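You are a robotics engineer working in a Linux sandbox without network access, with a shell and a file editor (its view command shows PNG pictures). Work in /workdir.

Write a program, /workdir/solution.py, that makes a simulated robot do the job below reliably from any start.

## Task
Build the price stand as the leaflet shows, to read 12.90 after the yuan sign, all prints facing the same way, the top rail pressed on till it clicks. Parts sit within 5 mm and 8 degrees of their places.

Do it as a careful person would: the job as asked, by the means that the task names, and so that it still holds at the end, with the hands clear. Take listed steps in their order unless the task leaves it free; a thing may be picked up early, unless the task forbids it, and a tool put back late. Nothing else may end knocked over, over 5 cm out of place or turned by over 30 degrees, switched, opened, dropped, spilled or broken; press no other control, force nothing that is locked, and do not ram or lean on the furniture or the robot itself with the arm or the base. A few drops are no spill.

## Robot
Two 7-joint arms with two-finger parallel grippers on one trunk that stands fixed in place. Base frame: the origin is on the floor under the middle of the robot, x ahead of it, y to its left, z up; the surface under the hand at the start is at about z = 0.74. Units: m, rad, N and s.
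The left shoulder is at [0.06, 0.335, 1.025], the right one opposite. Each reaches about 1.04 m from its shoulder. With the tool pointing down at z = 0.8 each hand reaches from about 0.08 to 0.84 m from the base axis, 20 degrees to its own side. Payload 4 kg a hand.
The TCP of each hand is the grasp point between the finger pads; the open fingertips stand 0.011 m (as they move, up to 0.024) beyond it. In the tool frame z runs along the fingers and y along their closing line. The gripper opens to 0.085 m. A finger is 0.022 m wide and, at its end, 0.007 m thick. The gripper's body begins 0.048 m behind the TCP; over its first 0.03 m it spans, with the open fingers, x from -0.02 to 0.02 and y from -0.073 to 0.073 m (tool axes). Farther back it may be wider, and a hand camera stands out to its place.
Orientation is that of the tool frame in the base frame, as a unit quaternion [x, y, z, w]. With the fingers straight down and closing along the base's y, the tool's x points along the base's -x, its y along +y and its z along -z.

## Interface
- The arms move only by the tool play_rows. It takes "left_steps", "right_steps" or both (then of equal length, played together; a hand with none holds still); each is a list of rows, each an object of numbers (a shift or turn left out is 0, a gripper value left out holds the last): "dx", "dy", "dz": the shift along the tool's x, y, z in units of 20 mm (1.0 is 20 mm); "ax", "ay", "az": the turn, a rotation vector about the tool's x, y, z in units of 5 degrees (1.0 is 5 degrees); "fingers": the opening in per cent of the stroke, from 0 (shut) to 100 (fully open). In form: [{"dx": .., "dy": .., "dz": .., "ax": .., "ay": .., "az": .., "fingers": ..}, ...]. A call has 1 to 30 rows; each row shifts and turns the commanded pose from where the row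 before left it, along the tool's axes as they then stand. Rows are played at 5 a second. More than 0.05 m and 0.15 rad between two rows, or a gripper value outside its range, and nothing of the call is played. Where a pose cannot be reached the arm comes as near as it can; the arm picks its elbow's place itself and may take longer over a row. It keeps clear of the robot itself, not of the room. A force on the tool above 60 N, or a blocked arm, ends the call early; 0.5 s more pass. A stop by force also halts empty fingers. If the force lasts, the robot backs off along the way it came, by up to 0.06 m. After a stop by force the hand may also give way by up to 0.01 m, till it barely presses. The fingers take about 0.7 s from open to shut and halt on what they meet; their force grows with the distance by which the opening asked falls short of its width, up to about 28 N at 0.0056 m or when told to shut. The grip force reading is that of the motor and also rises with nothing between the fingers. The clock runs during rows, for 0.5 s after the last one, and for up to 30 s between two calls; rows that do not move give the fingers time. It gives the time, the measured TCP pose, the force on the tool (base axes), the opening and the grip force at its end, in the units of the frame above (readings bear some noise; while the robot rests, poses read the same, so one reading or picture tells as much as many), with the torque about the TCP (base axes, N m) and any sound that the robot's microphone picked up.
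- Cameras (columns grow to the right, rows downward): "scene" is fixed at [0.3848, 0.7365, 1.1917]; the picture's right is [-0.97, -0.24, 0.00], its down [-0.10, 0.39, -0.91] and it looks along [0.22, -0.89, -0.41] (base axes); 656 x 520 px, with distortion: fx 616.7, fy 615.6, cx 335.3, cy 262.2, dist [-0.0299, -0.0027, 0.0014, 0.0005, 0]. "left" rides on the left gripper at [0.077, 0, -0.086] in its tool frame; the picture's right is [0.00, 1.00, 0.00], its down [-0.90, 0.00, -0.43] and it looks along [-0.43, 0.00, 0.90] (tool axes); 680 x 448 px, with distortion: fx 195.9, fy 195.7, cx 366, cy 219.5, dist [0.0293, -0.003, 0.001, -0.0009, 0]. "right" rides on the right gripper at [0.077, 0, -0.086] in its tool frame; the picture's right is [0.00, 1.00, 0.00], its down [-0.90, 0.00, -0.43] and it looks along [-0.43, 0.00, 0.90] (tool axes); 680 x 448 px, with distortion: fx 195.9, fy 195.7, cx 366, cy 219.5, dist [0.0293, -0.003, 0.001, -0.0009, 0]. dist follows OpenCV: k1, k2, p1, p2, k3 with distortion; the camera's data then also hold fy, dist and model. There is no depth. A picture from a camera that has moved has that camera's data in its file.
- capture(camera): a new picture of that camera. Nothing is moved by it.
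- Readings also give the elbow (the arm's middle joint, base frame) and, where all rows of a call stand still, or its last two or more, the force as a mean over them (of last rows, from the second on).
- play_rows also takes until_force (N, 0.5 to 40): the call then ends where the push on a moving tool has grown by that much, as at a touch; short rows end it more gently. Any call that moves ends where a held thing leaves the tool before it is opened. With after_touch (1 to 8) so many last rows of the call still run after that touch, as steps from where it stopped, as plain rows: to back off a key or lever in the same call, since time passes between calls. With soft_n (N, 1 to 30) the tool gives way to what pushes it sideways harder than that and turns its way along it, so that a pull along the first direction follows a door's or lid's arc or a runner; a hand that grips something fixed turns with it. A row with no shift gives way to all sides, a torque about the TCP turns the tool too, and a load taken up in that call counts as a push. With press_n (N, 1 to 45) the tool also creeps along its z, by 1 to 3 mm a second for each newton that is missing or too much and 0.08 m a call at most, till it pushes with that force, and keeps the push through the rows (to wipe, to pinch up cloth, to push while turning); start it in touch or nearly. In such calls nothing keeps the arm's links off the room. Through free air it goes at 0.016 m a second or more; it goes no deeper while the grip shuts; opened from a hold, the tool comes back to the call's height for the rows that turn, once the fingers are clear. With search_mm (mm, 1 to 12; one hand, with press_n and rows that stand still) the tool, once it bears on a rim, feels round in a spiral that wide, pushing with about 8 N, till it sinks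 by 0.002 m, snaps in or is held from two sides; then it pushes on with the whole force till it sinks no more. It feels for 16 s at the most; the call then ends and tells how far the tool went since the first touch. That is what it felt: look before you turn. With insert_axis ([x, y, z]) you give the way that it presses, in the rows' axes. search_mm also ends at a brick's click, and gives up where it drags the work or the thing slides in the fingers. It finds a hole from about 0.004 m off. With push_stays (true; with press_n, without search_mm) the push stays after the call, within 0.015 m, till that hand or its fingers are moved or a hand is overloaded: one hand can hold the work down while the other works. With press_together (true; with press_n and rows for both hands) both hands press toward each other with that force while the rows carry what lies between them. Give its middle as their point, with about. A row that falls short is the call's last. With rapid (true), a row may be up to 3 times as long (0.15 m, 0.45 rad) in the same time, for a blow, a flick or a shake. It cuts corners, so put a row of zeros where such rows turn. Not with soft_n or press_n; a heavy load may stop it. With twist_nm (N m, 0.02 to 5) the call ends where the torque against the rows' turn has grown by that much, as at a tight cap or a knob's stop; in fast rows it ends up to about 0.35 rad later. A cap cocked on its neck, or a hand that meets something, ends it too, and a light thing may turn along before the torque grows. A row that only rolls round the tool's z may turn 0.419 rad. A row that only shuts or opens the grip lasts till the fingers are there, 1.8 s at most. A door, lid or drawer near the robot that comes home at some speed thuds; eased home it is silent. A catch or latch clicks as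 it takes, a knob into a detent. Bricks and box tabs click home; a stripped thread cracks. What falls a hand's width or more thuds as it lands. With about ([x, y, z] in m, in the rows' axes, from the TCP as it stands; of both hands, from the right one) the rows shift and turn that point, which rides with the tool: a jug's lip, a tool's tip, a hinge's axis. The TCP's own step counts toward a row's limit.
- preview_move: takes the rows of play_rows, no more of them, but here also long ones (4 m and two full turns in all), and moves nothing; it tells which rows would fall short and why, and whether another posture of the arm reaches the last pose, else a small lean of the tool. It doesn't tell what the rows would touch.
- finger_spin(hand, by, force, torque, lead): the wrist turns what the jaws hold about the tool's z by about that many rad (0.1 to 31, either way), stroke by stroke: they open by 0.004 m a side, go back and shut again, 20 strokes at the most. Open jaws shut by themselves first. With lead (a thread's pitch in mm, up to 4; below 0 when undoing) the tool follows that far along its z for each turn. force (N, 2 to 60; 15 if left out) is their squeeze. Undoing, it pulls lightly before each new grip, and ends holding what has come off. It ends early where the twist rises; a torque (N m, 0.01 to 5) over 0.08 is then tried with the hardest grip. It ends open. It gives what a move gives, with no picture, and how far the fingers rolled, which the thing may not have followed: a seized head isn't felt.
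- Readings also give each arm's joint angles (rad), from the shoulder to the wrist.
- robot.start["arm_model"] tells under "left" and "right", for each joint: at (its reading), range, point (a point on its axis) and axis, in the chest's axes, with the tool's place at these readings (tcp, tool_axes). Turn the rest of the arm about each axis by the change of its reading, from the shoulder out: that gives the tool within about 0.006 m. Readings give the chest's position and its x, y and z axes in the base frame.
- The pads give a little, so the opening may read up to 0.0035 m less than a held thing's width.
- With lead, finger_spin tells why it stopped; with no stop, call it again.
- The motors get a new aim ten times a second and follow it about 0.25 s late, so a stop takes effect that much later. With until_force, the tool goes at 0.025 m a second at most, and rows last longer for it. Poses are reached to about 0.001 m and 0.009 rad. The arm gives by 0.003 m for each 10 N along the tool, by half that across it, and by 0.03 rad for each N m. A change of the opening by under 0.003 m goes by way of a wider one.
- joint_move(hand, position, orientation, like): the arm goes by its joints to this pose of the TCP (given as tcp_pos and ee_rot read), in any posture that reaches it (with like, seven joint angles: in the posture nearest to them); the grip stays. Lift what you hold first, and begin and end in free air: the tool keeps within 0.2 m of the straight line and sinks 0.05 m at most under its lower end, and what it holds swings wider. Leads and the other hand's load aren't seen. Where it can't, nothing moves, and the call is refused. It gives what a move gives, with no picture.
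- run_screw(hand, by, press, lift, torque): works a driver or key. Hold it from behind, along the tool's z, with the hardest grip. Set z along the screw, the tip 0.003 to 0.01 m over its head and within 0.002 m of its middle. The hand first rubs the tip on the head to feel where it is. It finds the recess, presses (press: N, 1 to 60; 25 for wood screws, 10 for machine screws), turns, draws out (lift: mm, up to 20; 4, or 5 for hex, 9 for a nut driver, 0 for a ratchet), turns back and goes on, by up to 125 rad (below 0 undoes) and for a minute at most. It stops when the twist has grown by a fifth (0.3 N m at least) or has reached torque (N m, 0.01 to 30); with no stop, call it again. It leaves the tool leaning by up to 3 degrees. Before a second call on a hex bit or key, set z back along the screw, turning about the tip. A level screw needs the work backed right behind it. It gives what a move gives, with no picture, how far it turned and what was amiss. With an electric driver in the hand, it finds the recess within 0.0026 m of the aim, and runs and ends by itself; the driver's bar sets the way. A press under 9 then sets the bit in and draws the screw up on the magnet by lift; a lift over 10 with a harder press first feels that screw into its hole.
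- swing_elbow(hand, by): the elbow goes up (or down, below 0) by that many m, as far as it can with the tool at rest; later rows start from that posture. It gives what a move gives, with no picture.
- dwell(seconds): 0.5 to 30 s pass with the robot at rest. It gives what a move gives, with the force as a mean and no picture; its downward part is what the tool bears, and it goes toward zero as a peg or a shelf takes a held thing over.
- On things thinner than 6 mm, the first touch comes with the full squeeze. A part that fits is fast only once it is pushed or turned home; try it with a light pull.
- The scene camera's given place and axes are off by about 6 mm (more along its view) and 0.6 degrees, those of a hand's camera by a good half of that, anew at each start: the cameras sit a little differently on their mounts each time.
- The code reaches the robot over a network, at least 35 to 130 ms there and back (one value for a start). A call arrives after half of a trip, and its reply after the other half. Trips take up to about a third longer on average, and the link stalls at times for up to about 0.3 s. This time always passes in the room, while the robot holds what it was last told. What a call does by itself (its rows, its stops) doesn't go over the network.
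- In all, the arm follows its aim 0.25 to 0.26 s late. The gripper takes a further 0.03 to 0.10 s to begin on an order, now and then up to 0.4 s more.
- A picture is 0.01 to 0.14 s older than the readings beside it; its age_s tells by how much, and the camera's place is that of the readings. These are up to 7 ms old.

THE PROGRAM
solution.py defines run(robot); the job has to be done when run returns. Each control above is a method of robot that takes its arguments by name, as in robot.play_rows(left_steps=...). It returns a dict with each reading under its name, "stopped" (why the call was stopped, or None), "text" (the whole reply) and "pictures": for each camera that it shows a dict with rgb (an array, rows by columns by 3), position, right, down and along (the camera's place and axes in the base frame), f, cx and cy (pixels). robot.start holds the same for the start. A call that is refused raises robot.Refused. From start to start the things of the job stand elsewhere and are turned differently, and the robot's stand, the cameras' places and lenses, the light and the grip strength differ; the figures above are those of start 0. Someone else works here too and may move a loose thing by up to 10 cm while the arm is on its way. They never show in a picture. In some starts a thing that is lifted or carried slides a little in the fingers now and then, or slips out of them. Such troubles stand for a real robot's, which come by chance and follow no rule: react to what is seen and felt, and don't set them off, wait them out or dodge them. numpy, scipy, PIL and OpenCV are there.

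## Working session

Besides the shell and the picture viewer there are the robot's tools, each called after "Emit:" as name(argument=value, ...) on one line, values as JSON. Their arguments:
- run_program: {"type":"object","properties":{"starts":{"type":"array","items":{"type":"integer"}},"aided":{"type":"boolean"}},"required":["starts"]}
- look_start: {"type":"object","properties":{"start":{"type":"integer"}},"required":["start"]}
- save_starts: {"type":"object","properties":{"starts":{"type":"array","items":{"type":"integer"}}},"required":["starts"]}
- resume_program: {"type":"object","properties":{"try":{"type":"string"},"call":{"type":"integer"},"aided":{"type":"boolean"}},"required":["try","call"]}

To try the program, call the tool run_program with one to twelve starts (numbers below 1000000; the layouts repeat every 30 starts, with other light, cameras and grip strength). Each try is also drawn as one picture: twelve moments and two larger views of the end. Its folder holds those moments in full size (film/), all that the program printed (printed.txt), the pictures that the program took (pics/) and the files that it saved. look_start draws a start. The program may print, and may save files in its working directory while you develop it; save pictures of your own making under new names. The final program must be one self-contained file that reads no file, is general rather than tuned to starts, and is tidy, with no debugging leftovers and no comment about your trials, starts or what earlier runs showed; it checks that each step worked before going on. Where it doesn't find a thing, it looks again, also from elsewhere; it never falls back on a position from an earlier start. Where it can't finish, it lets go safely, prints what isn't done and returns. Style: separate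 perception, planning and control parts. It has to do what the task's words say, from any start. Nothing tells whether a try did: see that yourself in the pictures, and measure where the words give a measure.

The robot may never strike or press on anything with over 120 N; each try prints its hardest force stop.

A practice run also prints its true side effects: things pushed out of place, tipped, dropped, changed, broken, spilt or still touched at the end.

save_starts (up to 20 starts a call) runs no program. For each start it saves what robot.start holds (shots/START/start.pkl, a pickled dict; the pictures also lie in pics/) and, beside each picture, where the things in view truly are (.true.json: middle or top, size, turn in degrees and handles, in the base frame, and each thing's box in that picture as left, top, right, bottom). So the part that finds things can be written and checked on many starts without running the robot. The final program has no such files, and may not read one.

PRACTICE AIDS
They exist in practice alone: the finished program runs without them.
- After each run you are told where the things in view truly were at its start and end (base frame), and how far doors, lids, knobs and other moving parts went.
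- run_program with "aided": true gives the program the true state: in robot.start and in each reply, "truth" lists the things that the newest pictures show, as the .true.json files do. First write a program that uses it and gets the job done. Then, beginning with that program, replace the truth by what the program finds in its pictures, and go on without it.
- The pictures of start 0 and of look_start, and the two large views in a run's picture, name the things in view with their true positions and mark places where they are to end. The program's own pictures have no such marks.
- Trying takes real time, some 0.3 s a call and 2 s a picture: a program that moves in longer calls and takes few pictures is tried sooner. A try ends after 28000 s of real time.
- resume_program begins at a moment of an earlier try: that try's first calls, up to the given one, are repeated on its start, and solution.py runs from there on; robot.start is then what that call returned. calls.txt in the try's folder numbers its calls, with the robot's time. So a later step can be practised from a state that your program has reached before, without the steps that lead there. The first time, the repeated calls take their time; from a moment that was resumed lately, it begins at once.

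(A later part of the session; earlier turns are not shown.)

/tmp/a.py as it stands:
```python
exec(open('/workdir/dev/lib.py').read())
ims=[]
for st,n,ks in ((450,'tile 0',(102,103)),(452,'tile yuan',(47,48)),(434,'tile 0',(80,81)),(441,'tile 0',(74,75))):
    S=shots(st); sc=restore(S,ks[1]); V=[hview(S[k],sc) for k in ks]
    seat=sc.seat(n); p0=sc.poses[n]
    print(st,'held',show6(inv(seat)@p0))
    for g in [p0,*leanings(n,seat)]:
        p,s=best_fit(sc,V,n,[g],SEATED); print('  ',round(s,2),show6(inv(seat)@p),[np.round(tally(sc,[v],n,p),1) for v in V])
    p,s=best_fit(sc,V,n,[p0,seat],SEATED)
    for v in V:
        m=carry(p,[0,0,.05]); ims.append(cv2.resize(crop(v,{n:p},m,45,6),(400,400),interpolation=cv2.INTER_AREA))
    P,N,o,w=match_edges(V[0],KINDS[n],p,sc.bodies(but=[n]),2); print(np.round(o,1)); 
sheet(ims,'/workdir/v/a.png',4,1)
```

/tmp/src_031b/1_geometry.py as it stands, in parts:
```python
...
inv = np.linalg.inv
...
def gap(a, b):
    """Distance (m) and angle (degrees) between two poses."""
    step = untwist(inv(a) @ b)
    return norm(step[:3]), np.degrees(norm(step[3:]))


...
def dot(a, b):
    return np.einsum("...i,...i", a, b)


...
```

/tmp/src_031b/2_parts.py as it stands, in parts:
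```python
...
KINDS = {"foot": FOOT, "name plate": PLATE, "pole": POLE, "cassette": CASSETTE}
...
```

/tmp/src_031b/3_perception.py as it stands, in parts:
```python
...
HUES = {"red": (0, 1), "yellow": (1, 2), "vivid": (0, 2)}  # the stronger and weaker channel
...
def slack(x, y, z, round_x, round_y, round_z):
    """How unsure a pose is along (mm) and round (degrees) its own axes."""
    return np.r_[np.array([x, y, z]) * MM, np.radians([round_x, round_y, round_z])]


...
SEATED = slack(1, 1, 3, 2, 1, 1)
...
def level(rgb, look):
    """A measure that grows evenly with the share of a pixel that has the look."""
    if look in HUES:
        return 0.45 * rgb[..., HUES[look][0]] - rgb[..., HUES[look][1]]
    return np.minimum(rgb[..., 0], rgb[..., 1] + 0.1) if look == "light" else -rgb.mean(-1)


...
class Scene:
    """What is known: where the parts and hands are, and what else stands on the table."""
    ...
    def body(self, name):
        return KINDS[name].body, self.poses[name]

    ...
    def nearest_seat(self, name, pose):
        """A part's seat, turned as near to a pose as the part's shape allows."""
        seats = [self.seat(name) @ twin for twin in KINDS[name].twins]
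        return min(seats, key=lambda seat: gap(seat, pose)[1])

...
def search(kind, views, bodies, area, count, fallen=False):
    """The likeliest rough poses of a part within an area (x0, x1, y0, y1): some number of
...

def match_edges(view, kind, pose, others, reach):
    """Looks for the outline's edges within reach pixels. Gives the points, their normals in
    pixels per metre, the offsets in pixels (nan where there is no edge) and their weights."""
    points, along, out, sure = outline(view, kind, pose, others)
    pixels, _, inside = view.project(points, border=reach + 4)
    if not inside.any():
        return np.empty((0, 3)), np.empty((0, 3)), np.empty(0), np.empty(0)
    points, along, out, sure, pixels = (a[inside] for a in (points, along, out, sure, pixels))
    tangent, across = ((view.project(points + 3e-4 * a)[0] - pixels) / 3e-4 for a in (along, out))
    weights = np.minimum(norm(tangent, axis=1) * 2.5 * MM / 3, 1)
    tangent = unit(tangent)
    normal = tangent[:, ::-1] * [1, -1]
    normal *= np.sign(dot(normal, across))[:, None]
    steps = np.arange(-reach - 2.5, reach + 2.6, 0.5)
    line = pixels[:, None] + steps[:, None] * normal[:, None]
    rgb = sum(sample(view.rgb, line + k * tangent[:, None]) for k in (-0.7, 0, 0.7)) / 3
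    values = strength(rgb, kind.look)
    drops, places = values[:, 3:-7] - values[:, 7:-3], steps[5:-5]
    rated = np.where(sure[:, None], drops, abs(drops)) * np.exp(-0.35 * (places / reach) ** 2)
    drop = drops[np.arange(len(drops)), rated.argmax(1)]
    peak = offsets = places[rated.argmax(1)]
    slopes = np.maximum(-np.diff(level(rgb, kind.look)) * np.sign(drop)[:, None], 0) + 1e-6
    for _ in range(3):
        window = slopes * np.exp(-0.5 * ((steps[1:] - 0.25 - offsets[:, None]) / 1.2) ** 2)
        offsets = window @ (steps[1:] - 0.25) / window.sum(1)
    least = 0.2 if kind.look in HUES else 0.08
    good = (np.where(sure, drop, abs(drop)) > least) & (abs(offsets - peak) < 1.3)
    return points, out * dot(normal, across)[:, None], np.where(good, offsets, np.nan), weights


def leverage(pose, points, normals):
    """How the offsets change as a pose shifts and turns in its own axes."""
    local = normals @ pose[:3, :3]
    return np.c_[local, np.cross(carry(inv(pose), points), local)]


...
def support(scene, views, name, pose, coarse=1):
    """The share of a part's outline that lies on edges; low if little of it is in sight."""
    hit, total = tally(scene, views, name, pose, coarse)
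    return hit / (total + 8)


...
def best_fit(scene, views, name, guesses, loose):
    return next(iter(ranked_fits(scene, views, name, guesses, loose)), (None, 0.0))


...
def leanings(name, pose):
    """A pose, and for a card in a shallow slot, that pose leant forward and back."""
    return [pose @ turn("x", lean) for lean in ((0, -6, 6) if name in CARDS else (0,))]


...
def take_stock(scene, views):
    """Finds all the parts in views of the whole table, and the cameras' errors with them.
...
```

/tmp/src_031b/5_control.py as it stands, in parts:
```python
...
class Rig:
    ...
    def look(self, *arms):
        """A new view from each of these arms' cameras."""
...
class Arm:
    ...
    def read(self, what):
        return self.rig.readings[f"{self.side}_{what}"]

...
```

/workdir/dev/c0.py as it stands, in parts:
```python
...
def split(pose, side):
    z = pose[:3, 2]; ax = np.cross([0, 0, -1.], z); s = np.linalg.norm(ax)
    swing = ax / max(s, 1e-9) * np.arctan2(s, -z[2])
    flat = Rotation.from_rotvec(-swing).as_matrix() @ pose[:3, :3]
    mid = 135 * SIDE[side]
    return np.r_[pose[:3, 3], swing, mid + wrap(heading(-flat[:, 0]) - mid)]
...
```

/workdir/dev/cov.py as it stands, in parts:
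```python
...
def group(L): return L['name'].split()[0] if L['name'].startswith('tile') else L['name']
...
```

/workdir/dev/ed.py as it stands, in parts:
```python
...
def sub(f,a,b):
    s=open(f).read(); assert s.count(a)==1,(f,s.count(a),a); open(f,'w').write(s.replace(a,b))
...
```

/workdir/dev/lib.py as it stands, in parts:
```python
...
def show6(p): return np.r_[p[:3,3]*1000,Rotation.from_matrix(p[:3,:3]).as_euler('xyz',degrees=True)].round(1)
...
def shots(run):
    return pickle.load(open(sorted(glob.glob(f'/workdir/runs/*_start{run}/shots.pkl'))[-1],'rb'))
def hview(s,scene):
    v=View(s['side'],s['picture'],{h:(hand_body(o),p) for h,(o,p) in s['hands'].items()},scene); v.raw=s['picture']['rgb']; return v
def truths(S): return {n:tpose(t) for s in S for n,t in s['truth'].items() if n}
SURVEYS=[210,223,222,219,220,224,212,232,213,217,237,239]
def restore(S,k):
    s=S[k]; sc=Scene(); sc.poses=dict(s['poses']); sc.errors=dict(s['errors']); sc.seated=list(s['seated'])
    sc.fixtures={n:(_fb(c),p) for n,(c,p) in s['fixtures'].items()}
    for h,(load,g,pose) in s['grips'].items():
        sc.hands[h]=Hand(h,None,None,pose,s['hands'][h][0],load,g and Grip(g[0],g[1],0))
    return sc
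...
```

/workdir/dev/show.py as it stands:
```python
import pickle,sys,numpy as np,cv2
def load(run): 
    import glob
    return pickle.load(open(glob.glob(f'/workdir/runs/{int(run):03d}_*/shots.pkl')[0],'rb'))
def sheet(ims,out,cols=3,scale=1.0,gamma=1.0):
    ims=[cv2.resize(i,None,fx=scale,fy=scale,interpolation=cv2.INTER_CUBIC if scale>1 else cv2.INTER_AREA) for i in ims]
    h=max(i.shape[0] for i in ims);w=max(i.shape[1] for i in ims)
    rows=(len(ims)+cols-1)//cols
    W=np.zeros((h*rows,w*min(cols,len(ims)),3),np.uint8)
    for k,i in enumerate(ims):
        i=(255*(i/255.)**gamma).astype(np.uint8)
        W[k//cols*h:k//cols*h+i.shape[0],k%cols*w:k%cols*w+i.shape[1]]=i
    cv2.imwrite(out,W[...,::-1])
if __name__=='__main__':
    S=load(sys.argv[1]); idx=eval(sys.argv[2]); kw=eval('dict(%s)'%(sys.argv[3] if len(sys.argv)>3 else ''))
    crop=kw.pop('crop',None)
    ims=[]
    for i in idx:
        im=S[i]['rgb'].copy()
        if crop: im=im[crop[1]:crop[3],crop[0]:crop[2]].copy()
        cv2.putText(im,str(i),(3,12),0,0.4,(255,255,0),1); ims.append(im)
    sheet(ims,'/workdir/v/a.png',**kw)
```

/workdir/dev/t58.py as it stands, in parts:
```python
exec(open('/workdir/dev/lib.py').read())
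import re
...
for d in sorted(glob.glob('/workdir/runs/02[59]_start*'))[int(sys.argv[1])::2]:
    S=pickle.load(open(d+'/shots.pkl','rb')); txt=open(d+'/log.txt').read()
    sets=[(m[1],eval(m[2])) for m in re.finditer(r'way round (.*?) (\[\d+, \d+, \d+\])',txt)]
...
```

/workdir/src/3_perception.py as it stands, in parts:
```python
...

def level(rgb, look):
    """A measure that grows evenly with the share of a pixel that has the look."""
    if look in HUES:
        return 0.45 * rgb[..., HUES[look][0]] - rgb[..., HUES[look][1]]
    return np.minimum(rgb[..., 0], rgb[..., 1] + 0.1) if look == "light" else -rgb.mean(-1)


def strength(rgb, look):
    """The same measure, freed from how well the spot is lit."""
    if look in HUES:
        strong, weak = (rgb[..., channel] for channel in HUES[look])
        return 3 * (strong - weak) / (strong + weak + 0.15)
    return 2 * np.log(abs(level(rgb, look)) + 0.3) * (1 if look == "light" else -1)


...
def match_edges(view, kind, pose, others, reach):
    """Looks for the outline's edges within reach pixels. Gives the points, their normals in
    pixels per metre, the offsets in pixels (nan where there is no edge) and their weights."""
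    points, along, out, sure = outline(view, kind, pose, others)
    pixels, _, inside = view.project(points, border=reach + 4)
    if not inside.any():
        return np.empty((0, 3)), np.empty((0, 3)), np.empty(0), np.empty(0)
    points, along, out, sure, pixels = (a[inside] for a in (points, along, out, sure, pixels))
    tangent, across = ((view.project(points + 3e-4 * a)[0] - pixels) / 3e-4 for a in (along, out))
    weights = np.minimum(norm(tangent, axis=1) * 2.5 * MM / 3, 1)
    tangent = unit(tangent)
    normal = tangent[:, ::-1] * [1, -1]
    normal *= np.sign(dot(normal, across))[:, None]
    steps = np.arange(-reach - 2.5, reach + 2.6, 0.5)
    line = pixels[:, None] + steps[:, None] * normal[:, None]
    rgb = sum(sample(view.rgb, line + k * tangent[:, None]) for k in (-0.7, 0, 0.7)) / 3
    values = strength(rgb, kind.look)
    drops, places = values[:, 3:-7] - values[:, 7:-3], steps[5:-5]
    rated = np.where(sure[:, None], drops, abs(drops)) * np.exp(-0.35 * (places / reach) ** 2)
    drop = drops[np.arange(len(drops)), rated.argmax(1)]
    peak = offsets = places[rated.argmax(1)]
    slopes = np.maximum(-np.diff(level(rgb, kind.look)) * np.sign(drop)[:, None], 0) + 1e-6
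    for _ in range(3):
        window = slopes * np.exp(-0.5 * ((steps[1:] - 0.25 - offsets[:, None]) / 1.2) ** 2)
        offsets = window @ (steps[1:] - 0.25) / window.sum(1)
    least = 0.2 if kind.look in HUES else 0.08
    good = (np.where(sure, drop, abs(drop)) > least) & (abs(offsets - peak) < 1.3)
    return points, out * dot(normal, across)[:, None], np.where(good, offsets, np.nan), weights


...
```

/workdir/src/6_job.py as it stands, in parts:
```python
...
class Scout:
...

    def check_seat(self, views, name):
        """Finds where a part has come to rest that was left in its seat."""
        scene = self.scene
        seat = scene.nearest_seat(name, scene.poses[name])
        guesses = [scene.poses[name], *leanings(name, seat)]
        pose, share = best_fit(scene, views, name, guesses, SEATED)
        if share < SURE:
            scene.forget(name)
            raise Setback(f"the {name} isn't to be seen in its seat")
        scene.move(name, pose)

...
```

View /workdir/v/a.png

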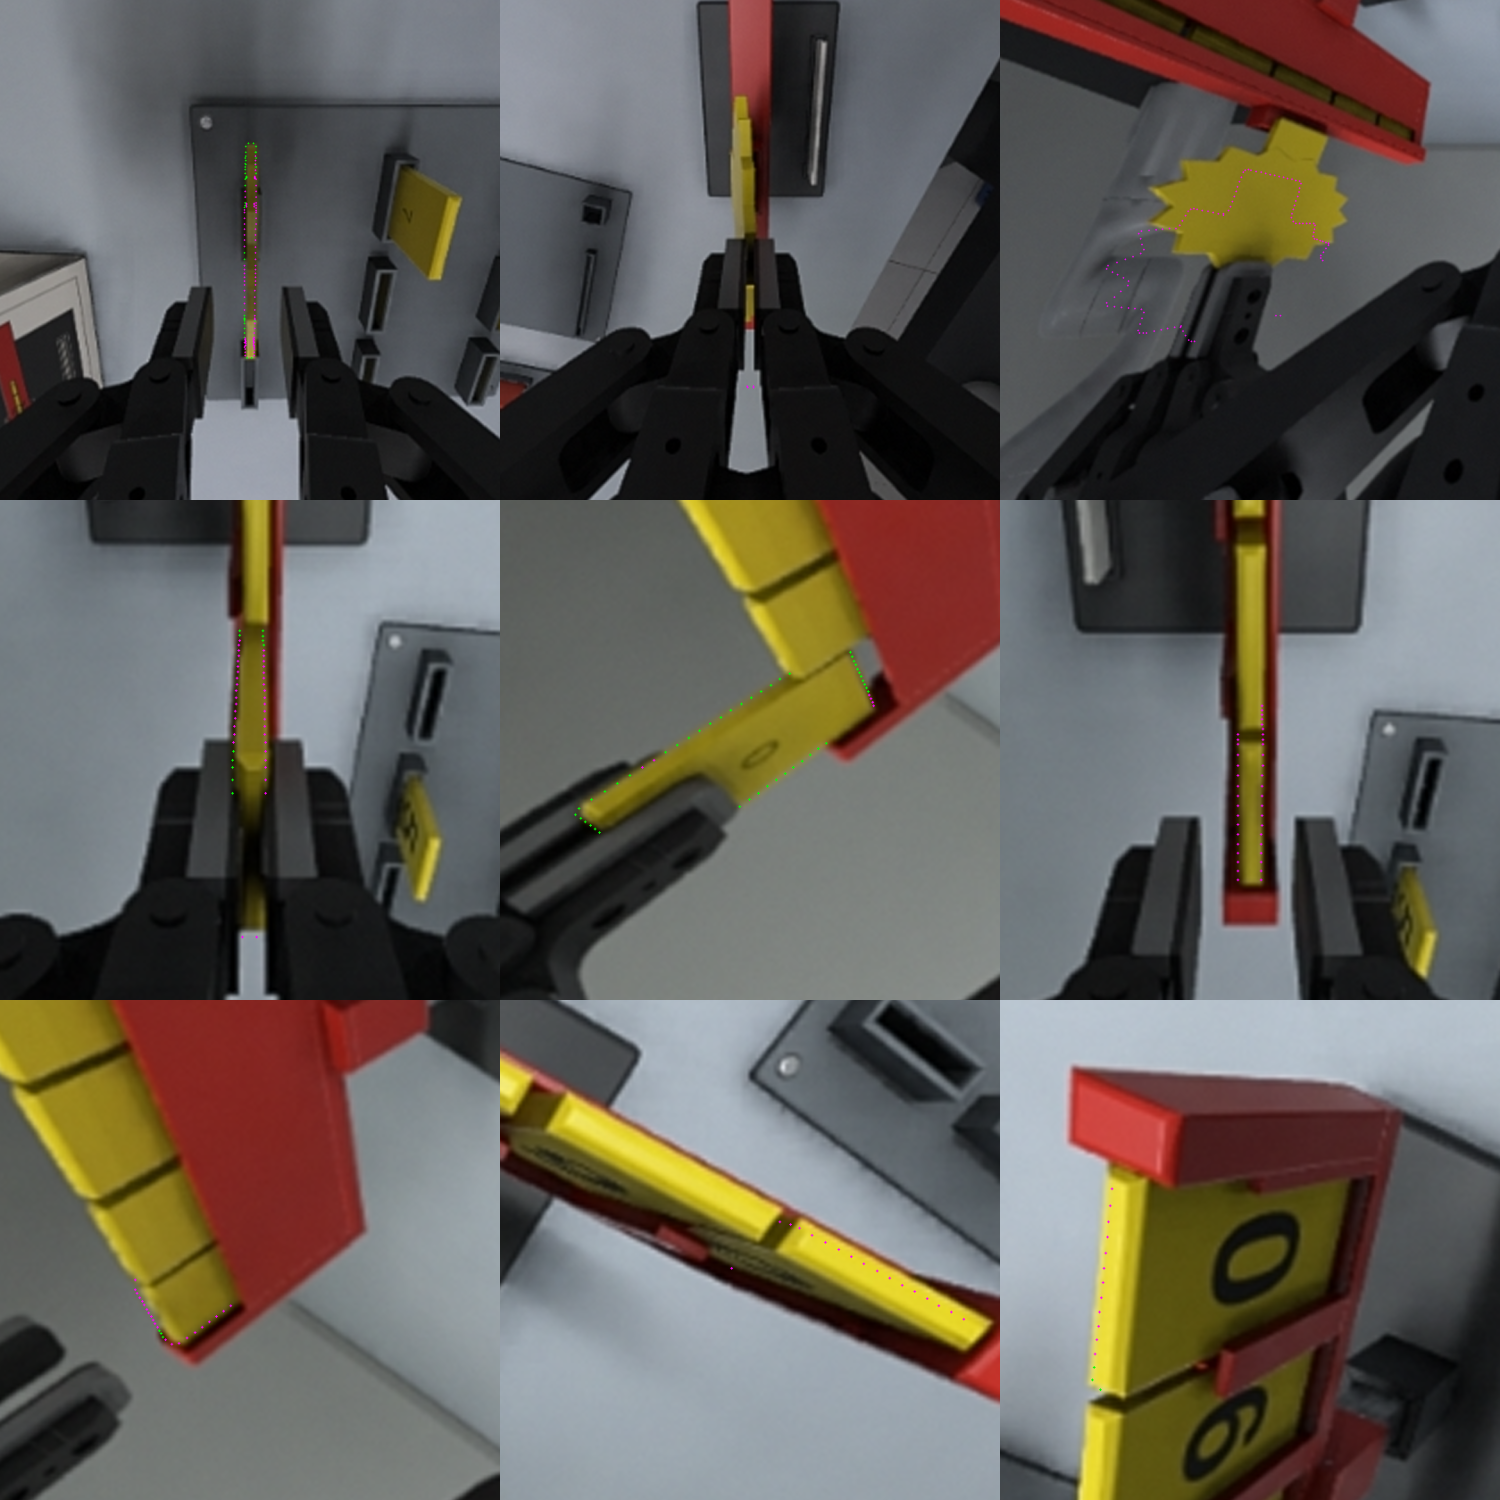

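```bash
cd /workdir && cat >> dev/lib.py <<'E'
def rshots(run,start): return pickle.load(open(f'/workdir/runs/{run}_start{start}/shots.pkl','rb'))
E
ls runs/025_start434 runs/029_start441 | head -20; sed -i "s/(434,'tile 0',(80,81)),//; s/(441,'tile 0',(74,75))/(441,'tile 0',(74,75)),(453,'tile 9',(74,75))/" /tmp/a.py; python3 /tmp/a.py
```

```text
runs/025_start434:
calls.txt
film
film.png
log.txt
pics
printed.txt
shots.pkl
solution.py

runs/029_start441:
calls.txt
film
film.png
log.txt
pics
printed.txt
shots.pkl
solution.py
450 held [-0.   1.5 -0.8  0.3 -0.  -0.2]
   0.32 [ 0.5  1.8 -1.1 -1.7  0.3 -0.2] [array([ 4.2, 24.5]), array([11. , 14.4])]
   0.21 [ 0.3  0.7 -1.3 -2.4  0.2  0.2] [array([ 1.8, 28.9]), array([ 9.3, 14.5])]
[nan nan nan 3.3 3.3 3.2 3.2 3.2 3.1 2.8 2.7 2.5 2.3 2.3 2.2 2.1 nan nan nan nan nan 0.2 0.1 nan nan nan 0.  nan nan nan 0.1 nan nan nan nan 0.8 nan nan nan]
452 held [-0.9 -0.8 -0.9 -0.3 -0.1  0.2]
   0.31 [-1.5 -1.2 -2.5 -1.6 -0.4  0.6] [array([ 5.1, 16. ]), array([ 6.9, 14.8])]
   0.2 [-0.6 -0.7 -2.  -0.1 -0.4  0.4] [array([ 3.5, 19.7]), array([ 9.3, 35.2])]
[ 2.2  0.8  1.   0.   0.1  0.4  1.1  0.  -0.1  1.2  1.2  nan  nan  nan  nan  nan  nan  nan  nan  nan  1.5]
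441 held [ 0.1  0.7 -1.7 -0.   0.1 -0.1]
   0.36 [ 0.9 -0.6 -1.7  0.3  0.4 -0.7] [array([13.1, 30.6]), array([ 9.2, 23.2])]
   0.4 [ 0.8 -1.3 -1.3 -0.2  0.3 -0.8] [array([13.3, 30.7]), array([11.6, 23.3])]
[ nan  1.3  nan  nan  nan  nan  0.8  0.6  0.6  0.5  0.4  0.1 -0.  -0.2 -0.2  0.2  0.1 -0.  -0.1  1.5  1.6  1.3  1.3  1.2  1.2  1.3  1.5  1.5  1.5  1.5  1.6  1.5  nan  nan  nan  nan  nan  nan]
453 held [ 0.8  0.9  1.   0.3 -0.1 -0.3]
   0.44 [ 0.8  0.2 -0.9  1.  -0.3  0. ] [array([11.9, 21.9]), array([14.1, 29.2])]
   0.36 [ 0.2 -0.8 -1.  -0.5 -0.1 -0. ] [array([ 9.2, 33.1]), array([16.2, 28.7])]
[ 0.2  0.  -0.2  nan  nan  nan  nan  nan  0.8  0.7  0.6  0.3  0.2  0.  -0.1  0.2  0.2  0.1 -0.1  1.1  1.1  1.1  1.2  nan  1.3  1.3  2.2 -1.5  nan]
```

View /workdir/v/a.png

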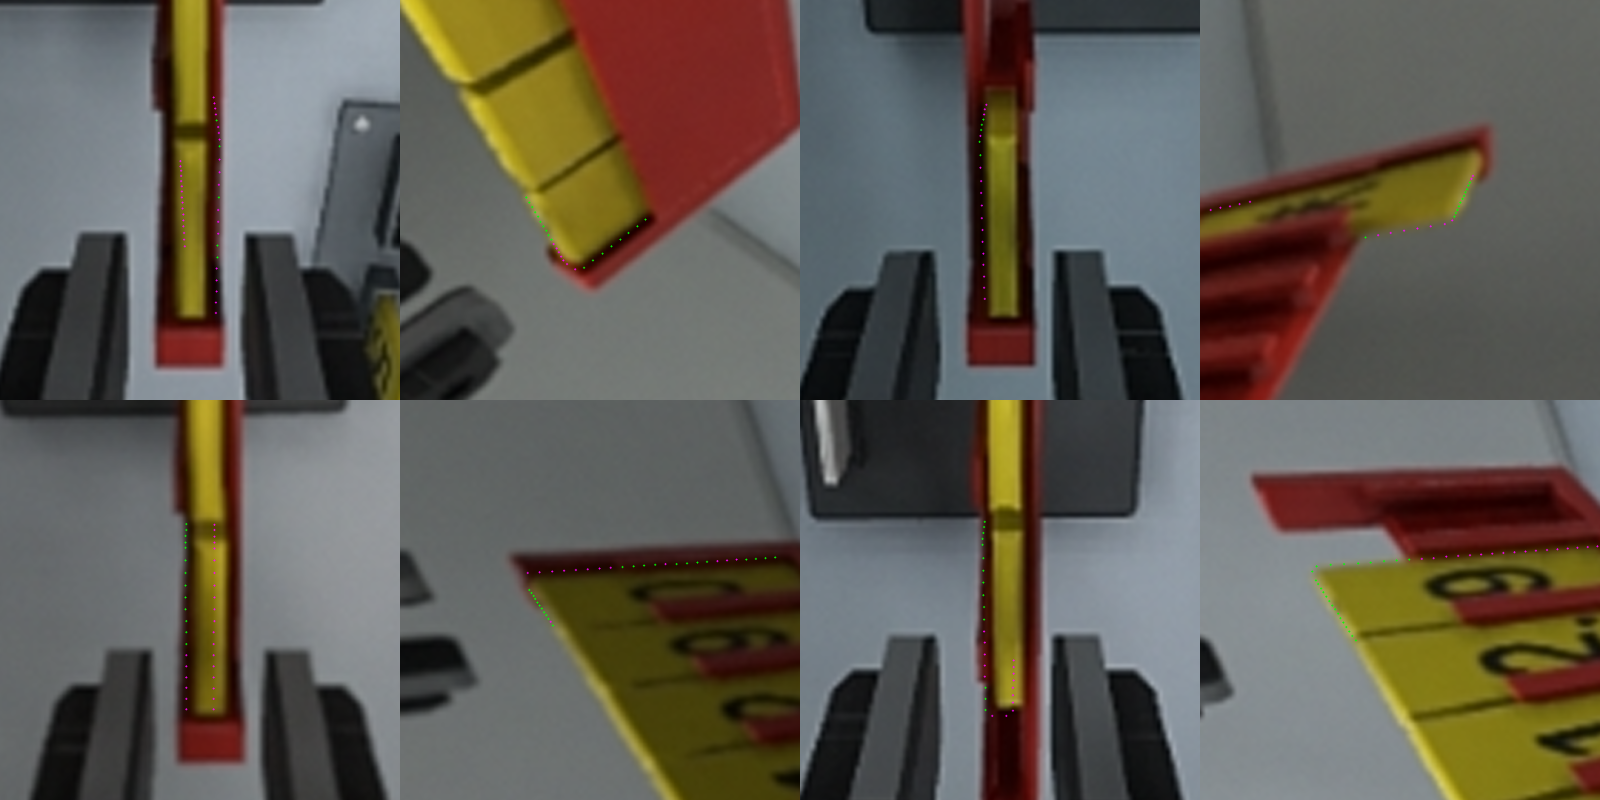

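```bash
cd /workdir && cat > dev/t_edge.py <<'E'
# compares edge matchers on stored check_seat / load / confirm views
exec(open('/workdir/dev/lib.py').read())
import re,collections
old=match_edges
import inspect
src=open('/workdir/src/3_perception.py').read(); a=src.index('def match_edges'); b=src.index('def leverage'); body=src[a:b]
def variant(new,tol=1.3):
    s=body.replace('''    slopes = np.maximum(-np.diff(level(rgb, kind.look)) * np.sign(drop)[:, None], 0) + 1e-6
''',new).replace('< 1.3','< %g'%tol); d={}; exec(s,globals(),d); return d['match_edges']
B='''    if kind.look in HUES:
        r=np.arange(len(rgb)); k=rated.argmax(1)+5
        contrast=rgb[r,k-%d]-rgb[r,k+%d]
        levels=(rgb*contrast[:,None]).sum(-1)
    else: levels=level(rgb,kind.look)*np.sign(drop)[:,None]
    slopes = np.maximum(-np.diff(levels), 0) + 1e-6
'''
VAR={'old':old,'B43':variant(B%(4,3)),'B52':variant(B%(5,2)),'B52t':variant(B%(5,2),1.8),'B41t':variant(B%(4,1),1.8)}
if len(sys.argv)>2: VAR={k:VAR[k] for k in sys.argv[2].split(',')}
res=collections.defaultdict(list)
for d in sorted(glob.glob('/workdir/runs/%s_start*'%sys.argv[1])):
    S=pickle.load(open(d+'/shots.pkl','rb'))
    for l in open(d+'/log.txt'):
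        m=re.search(r'(check_seat|load|confirm) (tile \w+|star|top rail|cassette) \[([\d, ]+)\]',l)
        if not m: continue
        what,n,ks=m.group(1),m.group(2),[int(x) for x in m.group(3).split(',')]
        if what!='check_seat' and ks[0]%3: continue
        sc=restore(S,ks[-1]); V=[hview(S[k],sc) for k in ks]
        if n not in sc.poses: continue
        for name,f in VAR.items():
            match_edges=f
            if what=='check_seat':
                seat=sc.nearest_seat(n,sc.poses[n]); p,s=best_fit(sc,V,n,[sc.poses[n],*leanings(n,seat)],SEATED); e=show6(inv(seat)@p)
            else:
                p,s=best_fit(sc,V,n,[sc.poses[n]],slack(2,2,2,1,1,1)); e=show6(inv(sc.poses[n])@p)
                if name=='old': p_old=p
                e=show6(inv(p_old)@p)
            res[what,n.split()[0],name].append(np.r_[s,e])
for k in sorted(res):
    a=np.array(res[k]); print(k,len(a),'sup mean %.2f p10 %.2f min %.2f'%(a[:,0].mean(),np.percentile(a[:,0],10),a[:,0].min()),'mean',a[:,1:].mean(0).round(1),'sd',a[:,1:].std(0).round(1))
E
OMP_NUM_THREADS=1 timeout 570 python3 dev/t_edge.py 031
```

```text
('check_seat', 'cassette', 'B41t') 10 sup mean 0.81 p10 0.78 min 0.75 mean [ 0.2 -0.6  0.2  0.1  0.2  0.1] sd [0.3 0.6 1.3 0.2 0.4 0.3]
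('check_seat', 'cassette', 'B43') 10 sup mean 0.80 p10 0.77 min 0.75 mean [ 0.2 -0.6  0.2  0.1  0.2  0.1] sd [0.4 0.5 1.3 0.3 0.4 0.3]
('check_seat', 'cassette', 'B52') 10 sup mean 0.80 p10 0.75 min 0.75 mean [ 0.2 -0.7  0.2  0.1  0.2  0.1] sd [0.4 0.5 1.3 0.3 0.4 0.3]
('check_seat', 'cassette', 'B52t') 10 sup mean 0.81 p10 0.78 min 0.75 mean [ 0.2 -0.6  0.2  0.1  0.2  0.1] sd [0.4 0.6 1.3 0.2 0.4 0.3]
('check_seat', 'cassette', 'old') 10 sup mean 0.80 p10 0.73 min 0.71 mean [ 0.1 -0.8  0.4 -0.   0.2  0. ] sd [0.4 0.6 1.5 0.3 0.4 0.2]
('check_seat', 'star', 'B41t') 8 sup mean 0.84 p10 0.80 min 0.79 mean [ 0.4 -0.2  0.2 -0.7  0.  -0. ] sd [0.7 0.7 0.4 1.5 0.2 0.5]
('check_seat', 'star', 'B43') 8 sup mean 0.84 p10 0.81 min 0.76 mean [ 0.4 -0.1  0.3 -0.7  0.   0.1] sd [0.7 0.8 0.3 1.6 0.2 0.4]
('check_seat', 'star', 'B52') 8 sup mean 0.83 p10 0.76 min 0.76 mean [ 0.4 -0.2  0.2 -0.7  0.   0. ] sd [0.7 0.7 0.4 1.5 0.2 0.4]
('check_seat', 'star', 'B52t') 8 sup mean 0.84 p10 0.81 min 0.77 mean [ 0.3 -0.   0.2 -0.6  0.1  0. ] sd [0.5 0.6 0.4 1.6 0.3 0.5]
('check_seat', 'star', 'old') 8 sup mean 0.86 p10 0.84 min 0.84 mean [ 0.4 -0.1  0.3 -0.7  0.   0. ] sd [0.7 0.7 0.4 1.6 0.1 0.3]
('check_seat', 'tile', 'B41t') 50 sup mean 0.76 p10 0.71 min 0.65 mean [-0.2  0.2 -1.4  0.1 -0.1 -0. ] sd [0.8 0.5 0.9 0.5 0.4 0.3]
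('check_seat', 'tile', 'B43') 50 sup mean 0.52 p10 0.35 min 0.24 mean [-0.2  0.1 -1.   0.  -0.1  0. ] sd [0.8 0.5 0.8 0.9 0.4 0.2]
('check_seat', 'tile', 'B52') 50 sup mean 0.49 p10 0.30 min 0.13 mean [-0.3  0.3 -1.3  0.2 -0.1 -0. ] sd [0.8 0.6 0.9 0.6 0.4 0.2]
('check_seat', 'tile', 'B52t') 50 sup mean 0.76 p10 0.70 min 0.63 mean [-0.3  0.2 -1.3  0.1 -0.1  0. ] sd [0.7 0.5 0.9 0.5 0.4 0.3]
('check_seat', 'tile', 'old') 50 sup mean 0.64 p10 0.52 min 0.31 mean [-0.2  0.1 -1.   0.1 -0.1  0. ] sd [0.9 0.7 0.8 1.  0.4 0.4]
('check_seat', 'top', 'B41t') 9 sup mean 0.88 p10 0.82 min 0.79 mean [ 0.1 -0.1  0.2  0.7  0.2  0.1] sd [0.4 0.7 0.4 2.4 0.1 0.2]
('check_seat', 'top', 'B43') 9 sup mean 0.87 p10 0.80 min 0.79 mean [ 0.1 -0.1  0.2  0.8  0.2  0.1] sd [0.4 0.7 0.4 2.5 0.1 0.2]
('check_seat', 'top', 'B52') 9 sup mean 0.86 p10 0.80 min 0.78 mean [ 0.1 -0.1  0.2  0.8  0.2  0.1] sd [0.4 0.7 0.4 2.5 0.1 0.2]
('check_seat', 'top', 'B52t') 9 sup mean 0.89 p10 0.83 min 0.80 mean [ 0.1 -0.1  0.2  0.8  0.2  0.1] sd [0.4 0.7 0.4 2.5 0.1 0.2]
('check_seat', 'top', 'old') 9 sup mean 0.86 p10 0.78 min 0.77 mean [ 0.1 -0.1  0.1  0.4  0.2  0.1] sd [0.4 0.5 0.5 2.  0.2 0.2]
('confirm', 'cassette', 'B41t') 55 sup mean 0.84 p10 0.79 min 0.72 mean [ 0.1  0.2 -0.2  0.2 -0.  -0. ] sd [0.3 0.4 0.2 0.3 0.1 0.2]
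('confirm', 'cassette', 'B43') 55 sup mean 0.83 p10 0.77 min 0.72 mean [ 0.1  0.2 -0.2  0.2 -0.  -0. ] sd [0.3 0.4 0.2 0.3 0.1 0.1]
('confirm', 'cassette', 'B52') 55 sup mean 0.82 p10 0.76 min 0.71 mean [ 0.   0.2 -0.2  0.2 -0.  -0. ] sd [0.3 0.4 0.2 0.3 0.1 0.1]
('confirm', 'cassette', 'B52t') 55 sup mean 0.83 p10 0.79 min 0.71 mean [ 0.1  0.2 -0.2  0.2 -0.  -0. ] sd [0.3 0.4 0.2 0.3 0.1 0.1]
('confirm', 'cassette', 'old') 55 sup mean 0.83 p10 0.78 min 0.75 mean [0. 0. 0. 0. 0. 0.] sd [0. 0. 0. 0. 0. 0.]
('confirm', 'star', 'B41t') 3 sup mean 0.88 p10 0.86 min 0.86 mean [ 0.1  0.4 -0.1  0.2  0.1 -0.2] sd [0.1 0.9 0.5 0.6 0.  0.3]
('confirm', 'star', 'B43') 3 sup mean 0.83 p10 0.80 min 0.79 mean [ 0.1  0.5 -0.   0.3  0.1 -0.2] sd [0.1 0.8 0.5 0.5 0.  0.2]
('confirm', 'star', 'B52') 3 sup mean 0.83 p10 0.80 min 0.80 mean [ 0.1  0.5 -0.1  0.3  0.1 -0.2] sd [0.1 0.8 0.5 0.6 0.  0.2]
('confirm', 'star', 'B52t') 3 sup mean 0.88 p10 0.86 min 0.86 mean [ 0.1  0.5 -0.1  0.3  0.1 -0.2] sd [0.1 0.8 0.5 0.6 0.  0.3]
('confirm', 'star', 'old') 3 sup mean 0.72 p10 0.66 min 0.65 mean [0. 0. 0. 0. 0. 0.] sd [0. 0. 0. 0. 0. 0.]
('confirm', 'tile', 'B41t') 17 sup mean 0.78 p10 0.74 min 0.68 mean [ 0.2  0.1 -0.3 -0.   0.  -0. ] sd [0.4 0.5 0.2 0.3 0.1 0.4]
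('confirm', 'tile', 'B43') 17 sup mean 0.67 p10 0.57 min 0.46 mean [ 0.3  0.1 -0.2  0.   0.1 -0.1] sd [0.4 0.5 0.4 0.2 0.1 0.4]
('confirm', 'tile', 'B52') 17 sup mean 0.67 p10 0.57 min 0.44 mean [ 0.3  0.1 -0.2  0.   0.1 -0.1] sd [0.4 0.5 0.3 0.3 0.1 0.4]
('confirm', 'tile', 'B52t') 17 sup mean 0.78 p10 0.74 min 0.68 mean [ 0.3  0.1 -0.2  0.   0.  -0.1] sd [0.4 0.5 0.3 0.3 0.1 0.4]
('confirm', 'tile', 'old') 17 sup mean 0.63 p10 0.52 min 0.45 mean [0. 0. 0. 0. 0. 0.] sd [0. 0. 0. 0. 0. 0.]
('confirm', 'top', 'B41t') 10 sup mean 0.90 p10 0.86 min 0.84 mean [-0.2  0.1 -0.5  0.2 -0.3 -0. ] sd [0.3 0.1 0.6 0.6 0.4 0. ]
('confirm', 'top', 'B43') 10 sup mean 0.88 p10 0.82 min 0.82 mean [-0.1  0.1 -0.3  0.1 -0.2  0. ] sd [0.2 0.1 0.5 0.5 0.3 0. ]
('confirm', 'top', 'B52') 10 sup mean 0.87 p10 0.81 min 0.79 mean [-0.2  0.1 -0.4  0.2 -0.3  0. ] sd [0.3 0.1 0.6 0.6 0.4 0. ]
('confirm', 'top', 'B52t') 10 sup mean 0.90 p10 0.85 min 0.84 mean [-0.2  0.1 -0.4  0.2 -0.3  0. ] sd [0.3 0.1 0.6 0.6 0.4 0. ]
('confirm', 'top', 'old') 10 sup mean 0.88 p10 0.83 min 0.78 mean [0. 0. 0. 0. 0. 0.] sd [0. 0. 0. 0. 0. 0.]
('load', 'cassette', 'B41t') 6 sup mean 0.82 p10 0.78 min 0.77 mean [ 0.   0.  -0.1  0.1  0.   0. ] sd [0.1 0.3 0.1 0.2 0.1 0. ]
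('load', 'cassette', 'B43') 6 sup mean 0.80 p10 0.76 min 0.76 mean [ 0.1  0.  -0.1  0.1 -0.   0. ] sd [0.1 0.3 0.1 0.2 0.1 0. ]
('load', 'cassette', 'B52') 6 sup mean 0.80 p10 0.77 min 0.76 mean [ 0.1  0.1 -0.1  0.1 -0.   0. ] sd [0.1 0.3 0.1 0.2 0.1 0. ]
('load', 'cassette', 'B52t') 6 sup mean 0.82 p10 0.78 min 0.77 mean [ 0.   0.  -0.1  0.1 -0.   0. ] sd [0.1 0.3 0.1 0.2 0.1 0. ]
('load', 'cassette', 'old') 6 sup mean 0.81 p10 0.76 min 0.74 mean [0. 0. 0. 0. 0. 0.] sd [0. 0. 0. 0. 0. 0.]
('load', 'star', 'B41t') 6 sup mean 0.82 p10 0.81 min 0.81 mean [-0.2  0.1 -0.1 -0.2  0.  -0.4] sd [0.4 0.4 0.2 0.2 0.2 0.2]
('load', 'star', 'B43') 6 sup mean 0.81 p10 0.76 min 0.76 mean [-0.1  0.1 -0.1 -0.1  0.  -0.2] sd [0.3 0.2 0.1 0.1 0.1 0.2]
('load', 'star', 'B52') 6 sup mean 0.81 p10 0.77 min 0.76 mean [-0.1  0.  -0.1 -0.1  0.  -0.2] sd [0.3 0.2 0.1 0.2 0.1 0.2]
('load', 'star', 'B52t') 6 sup mean 0.83 p10 0.81 min 0.81 mean [-0.1  0.1 -0.  -0.1  0.  -0.3] sd [0.4 0.3 0.2 0.2 0.1 0.2]
('load', 'star', 'old') 6 sup mean 0.85 p10 0.83 min 0.83 mean [0. 0. 0. 0. 0. 0.] sd [0. 0. 0. 0. 0. 0.]
('load', 'tile', 'B41t') 43 sup mean 0.83 p10 0.79 min 0.78 mean [ 0.1  0.1  0.1 -0.  -0.  -0.1] sd [0.5 0.5 0.5 0.4 0.3 0.2]
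('load', 'tile', 'B43') 43 sup mean 0.71 p10 0.64 min 0.59 mean [ 0.1  0.1 -0.  -0.   0.  -0. ] sd [0.4 0.5 0.4 0.4 0.3 0.2]
('load', 'tile', 'B52') 43 sup mean 0.72 p10 0.66 min 0.58 mean [ 0.1  0.1  0.1 -0.1  0.  -0. ] sd [0.4 0.5 0.4 0.4 0.3 0.2]
('load', 'tile', 'B52t') 43 sup mean 0.83 p10 0.78 min 0.75 mean [ 0.1  0.  -0.  -0.1  0.  -0. ] sd [0.4 0.5 0.4 0.4 0.3 0.2]
('load', 'tile', 'old') 43 sup mean 0.72 p10 0.65 min 0.54 mean [0. 0. 0. 0. 0. 0.] sd [0. 0. 0. 0. 0. 0.]
('load', 'top', 'B41t') 10 sup mean 0.87 p10 0.82 min 0.78 mean [-0.   0.  -0.2  0.1 -0.  -0. ] sd [0.1 0.1 0.2 0.4 0.1 0. ]
('load', 'top', 'B43') 10 sup mean 0.86 p10 0.79 min 0.76 mean [-0.   0.  -0.2  0.1 -0.  -0. ] sd [0.1 0.1 0.2 0.4 0.1 0. ]
('load', 'top', 'B52') 10 sup mean 0.86 p10 0.80 min 0.76 mean [-0.   0.  -0.2  0.1 -0.  -0. ] sd [0.1 0.1 0.2 0.4 0.1 0. ]
('load', 'top', 'B52t') 10 sup mean 0.87 p10 0.82 min 0.78 mean [-0.   0.  -0.2  0.1 -0.  -0. ] sd [0.1 0.1 0.2 0.4 0.1 0. ]
('load', 'top', 'old') 10 sup mean 0.86 p10 0.79 min 0.78 mean [0. 0. 0. 0. 0. 0.] sd [0. 0. 0. 0. 0. 0.]
```

```bash
cd /workdir && grep -l "take_stock" dev/*.py; ls -t dev/*.py | head -20; cat $(grep -l "take_stock" dev/t*.py | xargs ls -t | head -1)
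```

```text
dev/hooks.py
dev/t45.py
dev/t47.py
dev/t5.py
dev/t_edge.py
dev/lib.py
dev/hooks.py
dev/drop2.py
dev/drop.py
dev/t58.py
dev/t57.py
dev/t56.py
dev/t55.py
dev/t54.py
dev/t53.py
dev/t51.py
dev/t52.py
dev/t50.py
dev/t49.py
dev/t48.py
dev/bias.py
dev/t45.py
dev/t47.py
dev/dry.py
# take_stock on the recorded surveys, and the pole that lay across the socket
exec(open('/workdir/dev/lib.py').read())
import re
S=shots(421); ks=[36,37,38]; sc=restore(S,38); V=[hview(S[k],sc) for k in ks]; sc.poses.pop('pole',None); c=np.array((.445,.010,.801))
print([(round(float(s),2),round(norm(carry(q,POLE.body.middle)-c)*1000)) for q,s in locate(sc,V,'pole',[],np.repeat(c[:2]+.02,2)+[-.3,.3,-.3,.3])[:3]],flush=True)
for d in sorted(glob.glob('/workdir/runs/02[34]_start*')):
    S=pickle.load(open(d+'/shots.pkl','rb')); n=next(k for k,s in enumerate(S) if 'leaflet' in s['fixtures'])
    sc=Scene(); V=[hview(s,sc) for s in S[:n]]; t=time.time(); miss=take_stock(sc,V); t=time.time()-t
    ref=next(s for s in S if 'foot' in s['seated'] or s['clock']>S[n]['clock']+75)['poses']; ref={k:v for k,v in ref.items() if k not in('foot','top rail')}; bad={k:np.round(gap(KINDS[k].twins and min((sc.poses[k]@w for w in KINDS[k].twins),key=lambda p:gap(p,ref[k])[1]),ref[k]),3) for k in sc.poses if k in ref}
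    print(d[-3:],n,miss,{k:v for k,v in bad.items() if v[0]>.004 or v[1]>4},round(t),flush=True)
```

```bash
cd /workdir && sed -i "s/^VAR={'old':old,/VAR={'old':old,'oldt':variant('    slopes = np.maximum(-np.diff(level(rgb, kind.look)) * np.sign(drop)[:, None], 0) + 1e-6\\\\n',1.8),'B41u':variant(B%(4,1),2.2),/" dev/t_edge.py && (OMP_NUM_THREADS=1 timeout 570 python3 dev/t_edge.py 029 old,oldt,B41t,B41u | grep "'tile'" > /tmp/o1 & OMP_NUM_THREADS=1 timeout 570 python3 dev/t_edge.py 025 old,oldt,B41t,B41u | grep "'tile'" > /tmp/o2; wait; cat /tmp/o1 /tmp/o2)
```

```text
('check_seat', 'tile', 'B41t') 45 sup mean 0.76 p10 0.69 min 0.65 mean [-0.3  0.1 -1.   0.1 -0.  -0. ] sd [1.  0.6 0.7 0.6 0.5 0.2]
('check_seat', 'tile', 'B41u') 45 sup mean 0.79 p10 0.72 min 0.65 mean [-0.2  0.2 -1.   0.2 -0.  -0. ] sd [1.  0.6 0.7 0.6 0.5 0.2]
('check_seat', 'tile', 'old') 45 sup mean 0.67 p10 0.55 min 0.40 mean [-0.3  0.  -0.8  0.  -0.1 -0.1] sd [0.9 0.8 0.5 1.  0.5 0.3]
('check_seat', 'tile', 'oldt') 45 sup mean 0.68 p10 0.57 min 0.53 mean [-0.3  0.1 -0.8  0.1 -0.  -0.1] sd [0.9 0.8 0.5 1.1 0.5 0.3]
('confirm', 'tile', 'B41t') 18 sup mean 0.79 p10 0.73 min 0.72 mean [ 0.1 -0.  -0.3 -0.2  0.   0. ] sd [0.5 0.4 0.4 0.2 0.1 0.4]
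('confirm', 'tile', 'B41u') 18 sup mean 0.79 p10 0.74 min 0.72 mean [-0.  -0.  -0.2 -0.2  0.   0. ] sd [0.3 0.4 0.2 0.2 0.1 0.4]
('confirm', 'tile', 'old') 18 sup mean 0.65 p10 0.55 min 0.51 mean [0. 0. 0. 0. 0. 0.] sd [0. 0. 0. 0. 0. 0.]
('confirm', 'tile', 'oldt') 18 sup mean 0.65 p10 0.55 min 0.51 mean [ 0.  0.  0.  0.  0. -0.] sd [0. 0. 0. 0. 0. 0.]
('load', 'tile', 'B41t') 39 sup mean 0.82 p10 0.77 min 0.75 mean [ 0.1  0.3  0.5  0.2 -0.   0.1] sd [0.4 0.5 0.6 0.5 0.2 0.3]
('load', 'tile', 'B41u') 39 sup mean 0.83 p10 0.77 min 0.75 mean [ 0.1  0.3  0.4  0.2 -0.   0.1] sd [0.4 0.5 0.6 0.5 0.2 0.3]
('load', 'tile', 'old') 39 sup mean 0.76 p10 0.70 min 0.67 mean [0. 0. 0. 0. 0. 0.] sd [0. 0. 0. 0. 0. 0.]
('load', 'tile', 'oldt') 39 sup mean 0.77 p10 0.71 min 0.67 mean [-0. -0.  0. -0.  0.  0.] sd [0.1 0.3 0.  0.3 0.1 0.1]
('check_seat', 'tile', 'B41t') 50 sup mean 0.76 p10 0.68 min 0.66 mean [-0.4  0.1 -1.3  0.1 -0.  -0.1] sd [0.9 0.5 0.7 0.6 0.5 0.3]
('check_seat', 'tile', 'B41u') 50 sup mean 0.80 p10 0.73 min 0.67 mean [-0.4  0.1 -1.3  0.1 -0.1 -0.1] sd [0.9 0.5 0.7 0.5 0.5 0.3]
('check_seat', 'tile', 'old') 50 sup mean 0.67 p10 0.56 min 0.36 mean [-0.4  0.  -1.2  0.1 -0.1 -0.1] sd [0.9 0.5 0.7 1.2 0.4 0.3]
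('check_seat', 'tile', 'oldt') 50 sup mean 0.69 p10 0.60 min 0.45 mean [-0.4  0.  -1.1  0.1 -0.1 -0.1] sd [0.9 0.6 0.6 1.2 0.4 0.3]
('confirm', 'tile', 'B41t') 18 sup mean 0.79 p10 0.73 min 0.69 mean [ 0.2  0.3 -0.2 -0.   0.  -0.3] sd [0.2 0.3 0.3 0.3 0.1 0.5]
('confirm', 'tile', 'B41u') 18 sup mean 0.79 p10 0.73 min 0.70 mean [ 0.2  0.3 -0.2 -0.   0.  -0.3] sd [0.2 0.3 0.3 0.3 0.1 0.5]
('confirm', 'tile', 'old') 18 sup mean 0.65 p10 0.55 min 0.49 mean [0. 0. 0. 0. 0. 0.] sd [0. 0. 0. 0. 0. 0.]
('confirm', 'tile', 'oldt') 18 sup mean 0.65 p10 0.55 min 0.50 mean [0. 0. 0. 0. 0. 0.] sd [0. 0. 0. 0. 0. 0.]
('load', 'tile', 'B41t') 41 sup mean 0.83 p10 0.79 min 0.71 mean [ 0.1  0.3  0.2  0.2  0.1 -0.1] sd [0.4 0.6 0.4 0.6 0.2 0.2]
('load', 'tile', 'B41u') 41 sup mean 0.84 p10 0.79 min 0.72 mean [ 0.1  0.3  0.2  0.2  0.1 -0.1] sd [0.4 0.5 0.5 0.6 0.2 0.2]
('load', 'tile', 'old') 41 sup mean 0.73 p10 0.67 min 0.60 mean [0. 0. 0. 0. 0. 0.] sd [0. 0. 0. 0. 0. 0.]
('load', 'tile', 'oldt') 41 sup mean 0.73 p10 0.67 min 0.59 mean [ 0.  0.  0. -0.  0.  0.] sd [0.2 0.2 0.1 0.1 0.1 0.1]
```

```bash
cd /workdir && python3 - <<'E'
exec(open('/workdir/dev/ed.py').read())
sub(V,'''def level(rgb, look):
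    """A measure that grows evenly with the share of a pixel that has the look."""
    if look in HUES:
        return 0.45 * rgb[..., HUES[look][0]] - rgb[..., HUES[look][1]]
    return np.minimum''','''def level(rgb, look):
    """A measure that grows evenly with the share of a pixel that is light, or dark."""
    return np.minimum''')
sub(V,'''    """The same measure, freed from how well the spot is lit."""
''','''    """How much a pixel has the look, however well the spot is lit."""
''')
sub(V,'''    drop = drops[np.arange(len(drops)), rated.argmax(1)]
    peak = offsets = places[rated.argmax(1)]
    slopes = np.maximum(-np.diff(level(rgb, kind.look)) * np.sign(drop)[:, None], 0) + 1e-6
    for _ in range(3):
''','''    rows, best = np.arange(len(drops)), rated.argmax(1)
    drop, offsets = drops[rows, best], places[best]
    if kind.look in HUES:
        contrast = rgb[rows, best + 1] - rgb[rows, best + 6]
        levels, least, leeway = dot(rgb, contrast[:, None]), 0.2, 2.0
    else:
        levels, least, leeway = level(rgb, kind.look) * np.sign(drop)[:, None], 0.08, 1.3
    slopes = np.maximum(-np.diff(levels), 0) + 1e-6
    for _ in range(3):
''')
sub(V,'''    least = 0.2 if kind.look in HUES else 0.08
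    good = (np.where(sure, drop, abs(drop)) > least) & (abs(offsets - peak) < 1.3)
''','''    good = (np.where(sure, drop, abs(drop)) > least) & (abs(offsets - places[best]) < leeway)
''')
E
grep -n "def dot" -A4 src/1_geometry.py
cat > dev/t_stock.py <<'E'
# take_stock against the truth; argv: source folder
import sys
exec(open('/workdir/dev/lib.py').read().replace('/workdir/src',sys.argv[1]))
import collections
res=collections.defaultdict(list)
for st in SURVEYS:
    f=[g for g in sorted(glob.glob(f'/workdir/runs/*_start{st}/shots.pkl')) if any(s.get('truth') for s in pickle.load(open(g,'rb'))[:3])]
    if not f: continue
    S=pickle.load(open(f[0],'rb')); 
    if 'picture' not in S[0]: print(st,'old format'); continue
    S=S[:10]; T=truths(S)
    sc=Scene(); V=[hview(s,sc) for s in S]; miss=take_stock(sc,V)
    print(st,miss,flush=True)
    for n in T:
        if n in sc.poses:
            p=min((sc.poses[n]@w for w in KINDS[n].twins),key=lambda p:gap(p,T[n])[1]); res[n.split()[0]].append(np.r_[support(sc,V,n,p),(p[:3,3]-T[n][:3,3])*1000,gap(p,T[n])[1]])
for k,a in res.items():
    a=np.array(a); print(k,len(a),'sup %.2f min %.2f'%(a[:,0].mean(),a[:,0].min()),a[:,1:].mean(0).round(2),a[:,1:].std(0).round(2))
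E
export OMP_NUM_THREADS=1; (timeout 570 python3 dev/t_stock.py /workdir/src > /tmp/o1 2>&1 & timeout 570 python3 dev/t_stock.py /tmp/src_031b > /tmp/o2 2>&1; wait; cat /tmp/o1 /tmp/o2)
```

```text
78:def dot(a, b):
79-    return np.einsum("...i,...i", a, b)
80-
81-
82-def spread(rows, count):
210 []
223 []
222 []
219 []
220 []
224 []
212 []
232 []
213 []
217 []
237 ['star']
239 []
foot 12 sup 0.84 min 0.77 [-0.1  -0.53 -0.04  0.25] [1.05 1.22 0.18 0.1 ]
pole 12 sup 0.64 min 0.55 [-0.09 -0.09  0.26  1.92] [1.09 0.95 0.11 2.07]
cassette 12 sup 0.89 min 0.84 [ 0.72  0.31 -0.11  0.59] [1.12 0.95 0.22 0.25]
tile 84 sup 0.77 min 0.64 [ 0.47 -0.55 -0.12  0.55] [0.89 0.91 0.23 0.4 ]
star 12 sup 0.68 min 0.54 [ 1.43 -1.44 -0.05  0.72] [1.01 0.95 0.13 0.42]
name 12 sup 0.84 min 0.76 [-0.02  1.41  0.15  0.28] [1.12 3.83 0.18 0.09]
top 12 sup 0.84 min 0.76 [0.47 0.29 1.25 2.11] [1.08 1.06 1.83 1.7 ]
210 []
223 []
222 []
219 []
220 []
224 []
212 []
232 []
213 []
217 []
237 []
239 []
foot 12 sup 0.84 min 0.77 [-0.18 -0.55 -0.17  0.25] [1.04 1.24 0.21 0.1 ]
pole 12 sup 0.64 min 0.53 [-0.25 -0.15  0.2   2.07] [1.   1.04 0.12 2.24]
cassette 12 sup 0.90 min 0.87 [ 0.66  0.29 -0.09  0.51] [1.11 0.96 0.22 0.2 ]
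tile 84 sup 0.79 min 0.66 [ 0.36 -0.67 -0.11  0.61] [0.97 0.94 0.28 0.38]
star 12 sup 0.84 min 0.74 [ 0.32 -1.28  0.24  1.12] [1.11 1.01 0.16 0.41]
name 12 sup 0.85 min 0.77 [-0.07  0.26  0.06  0.28] [1.12 0.89 0.18 0.1 ]
top 12 sup 0.90 min 0.83 [0.19 0.17 1.34 1.19] [1.04 1.04 1.9  0.68]
```

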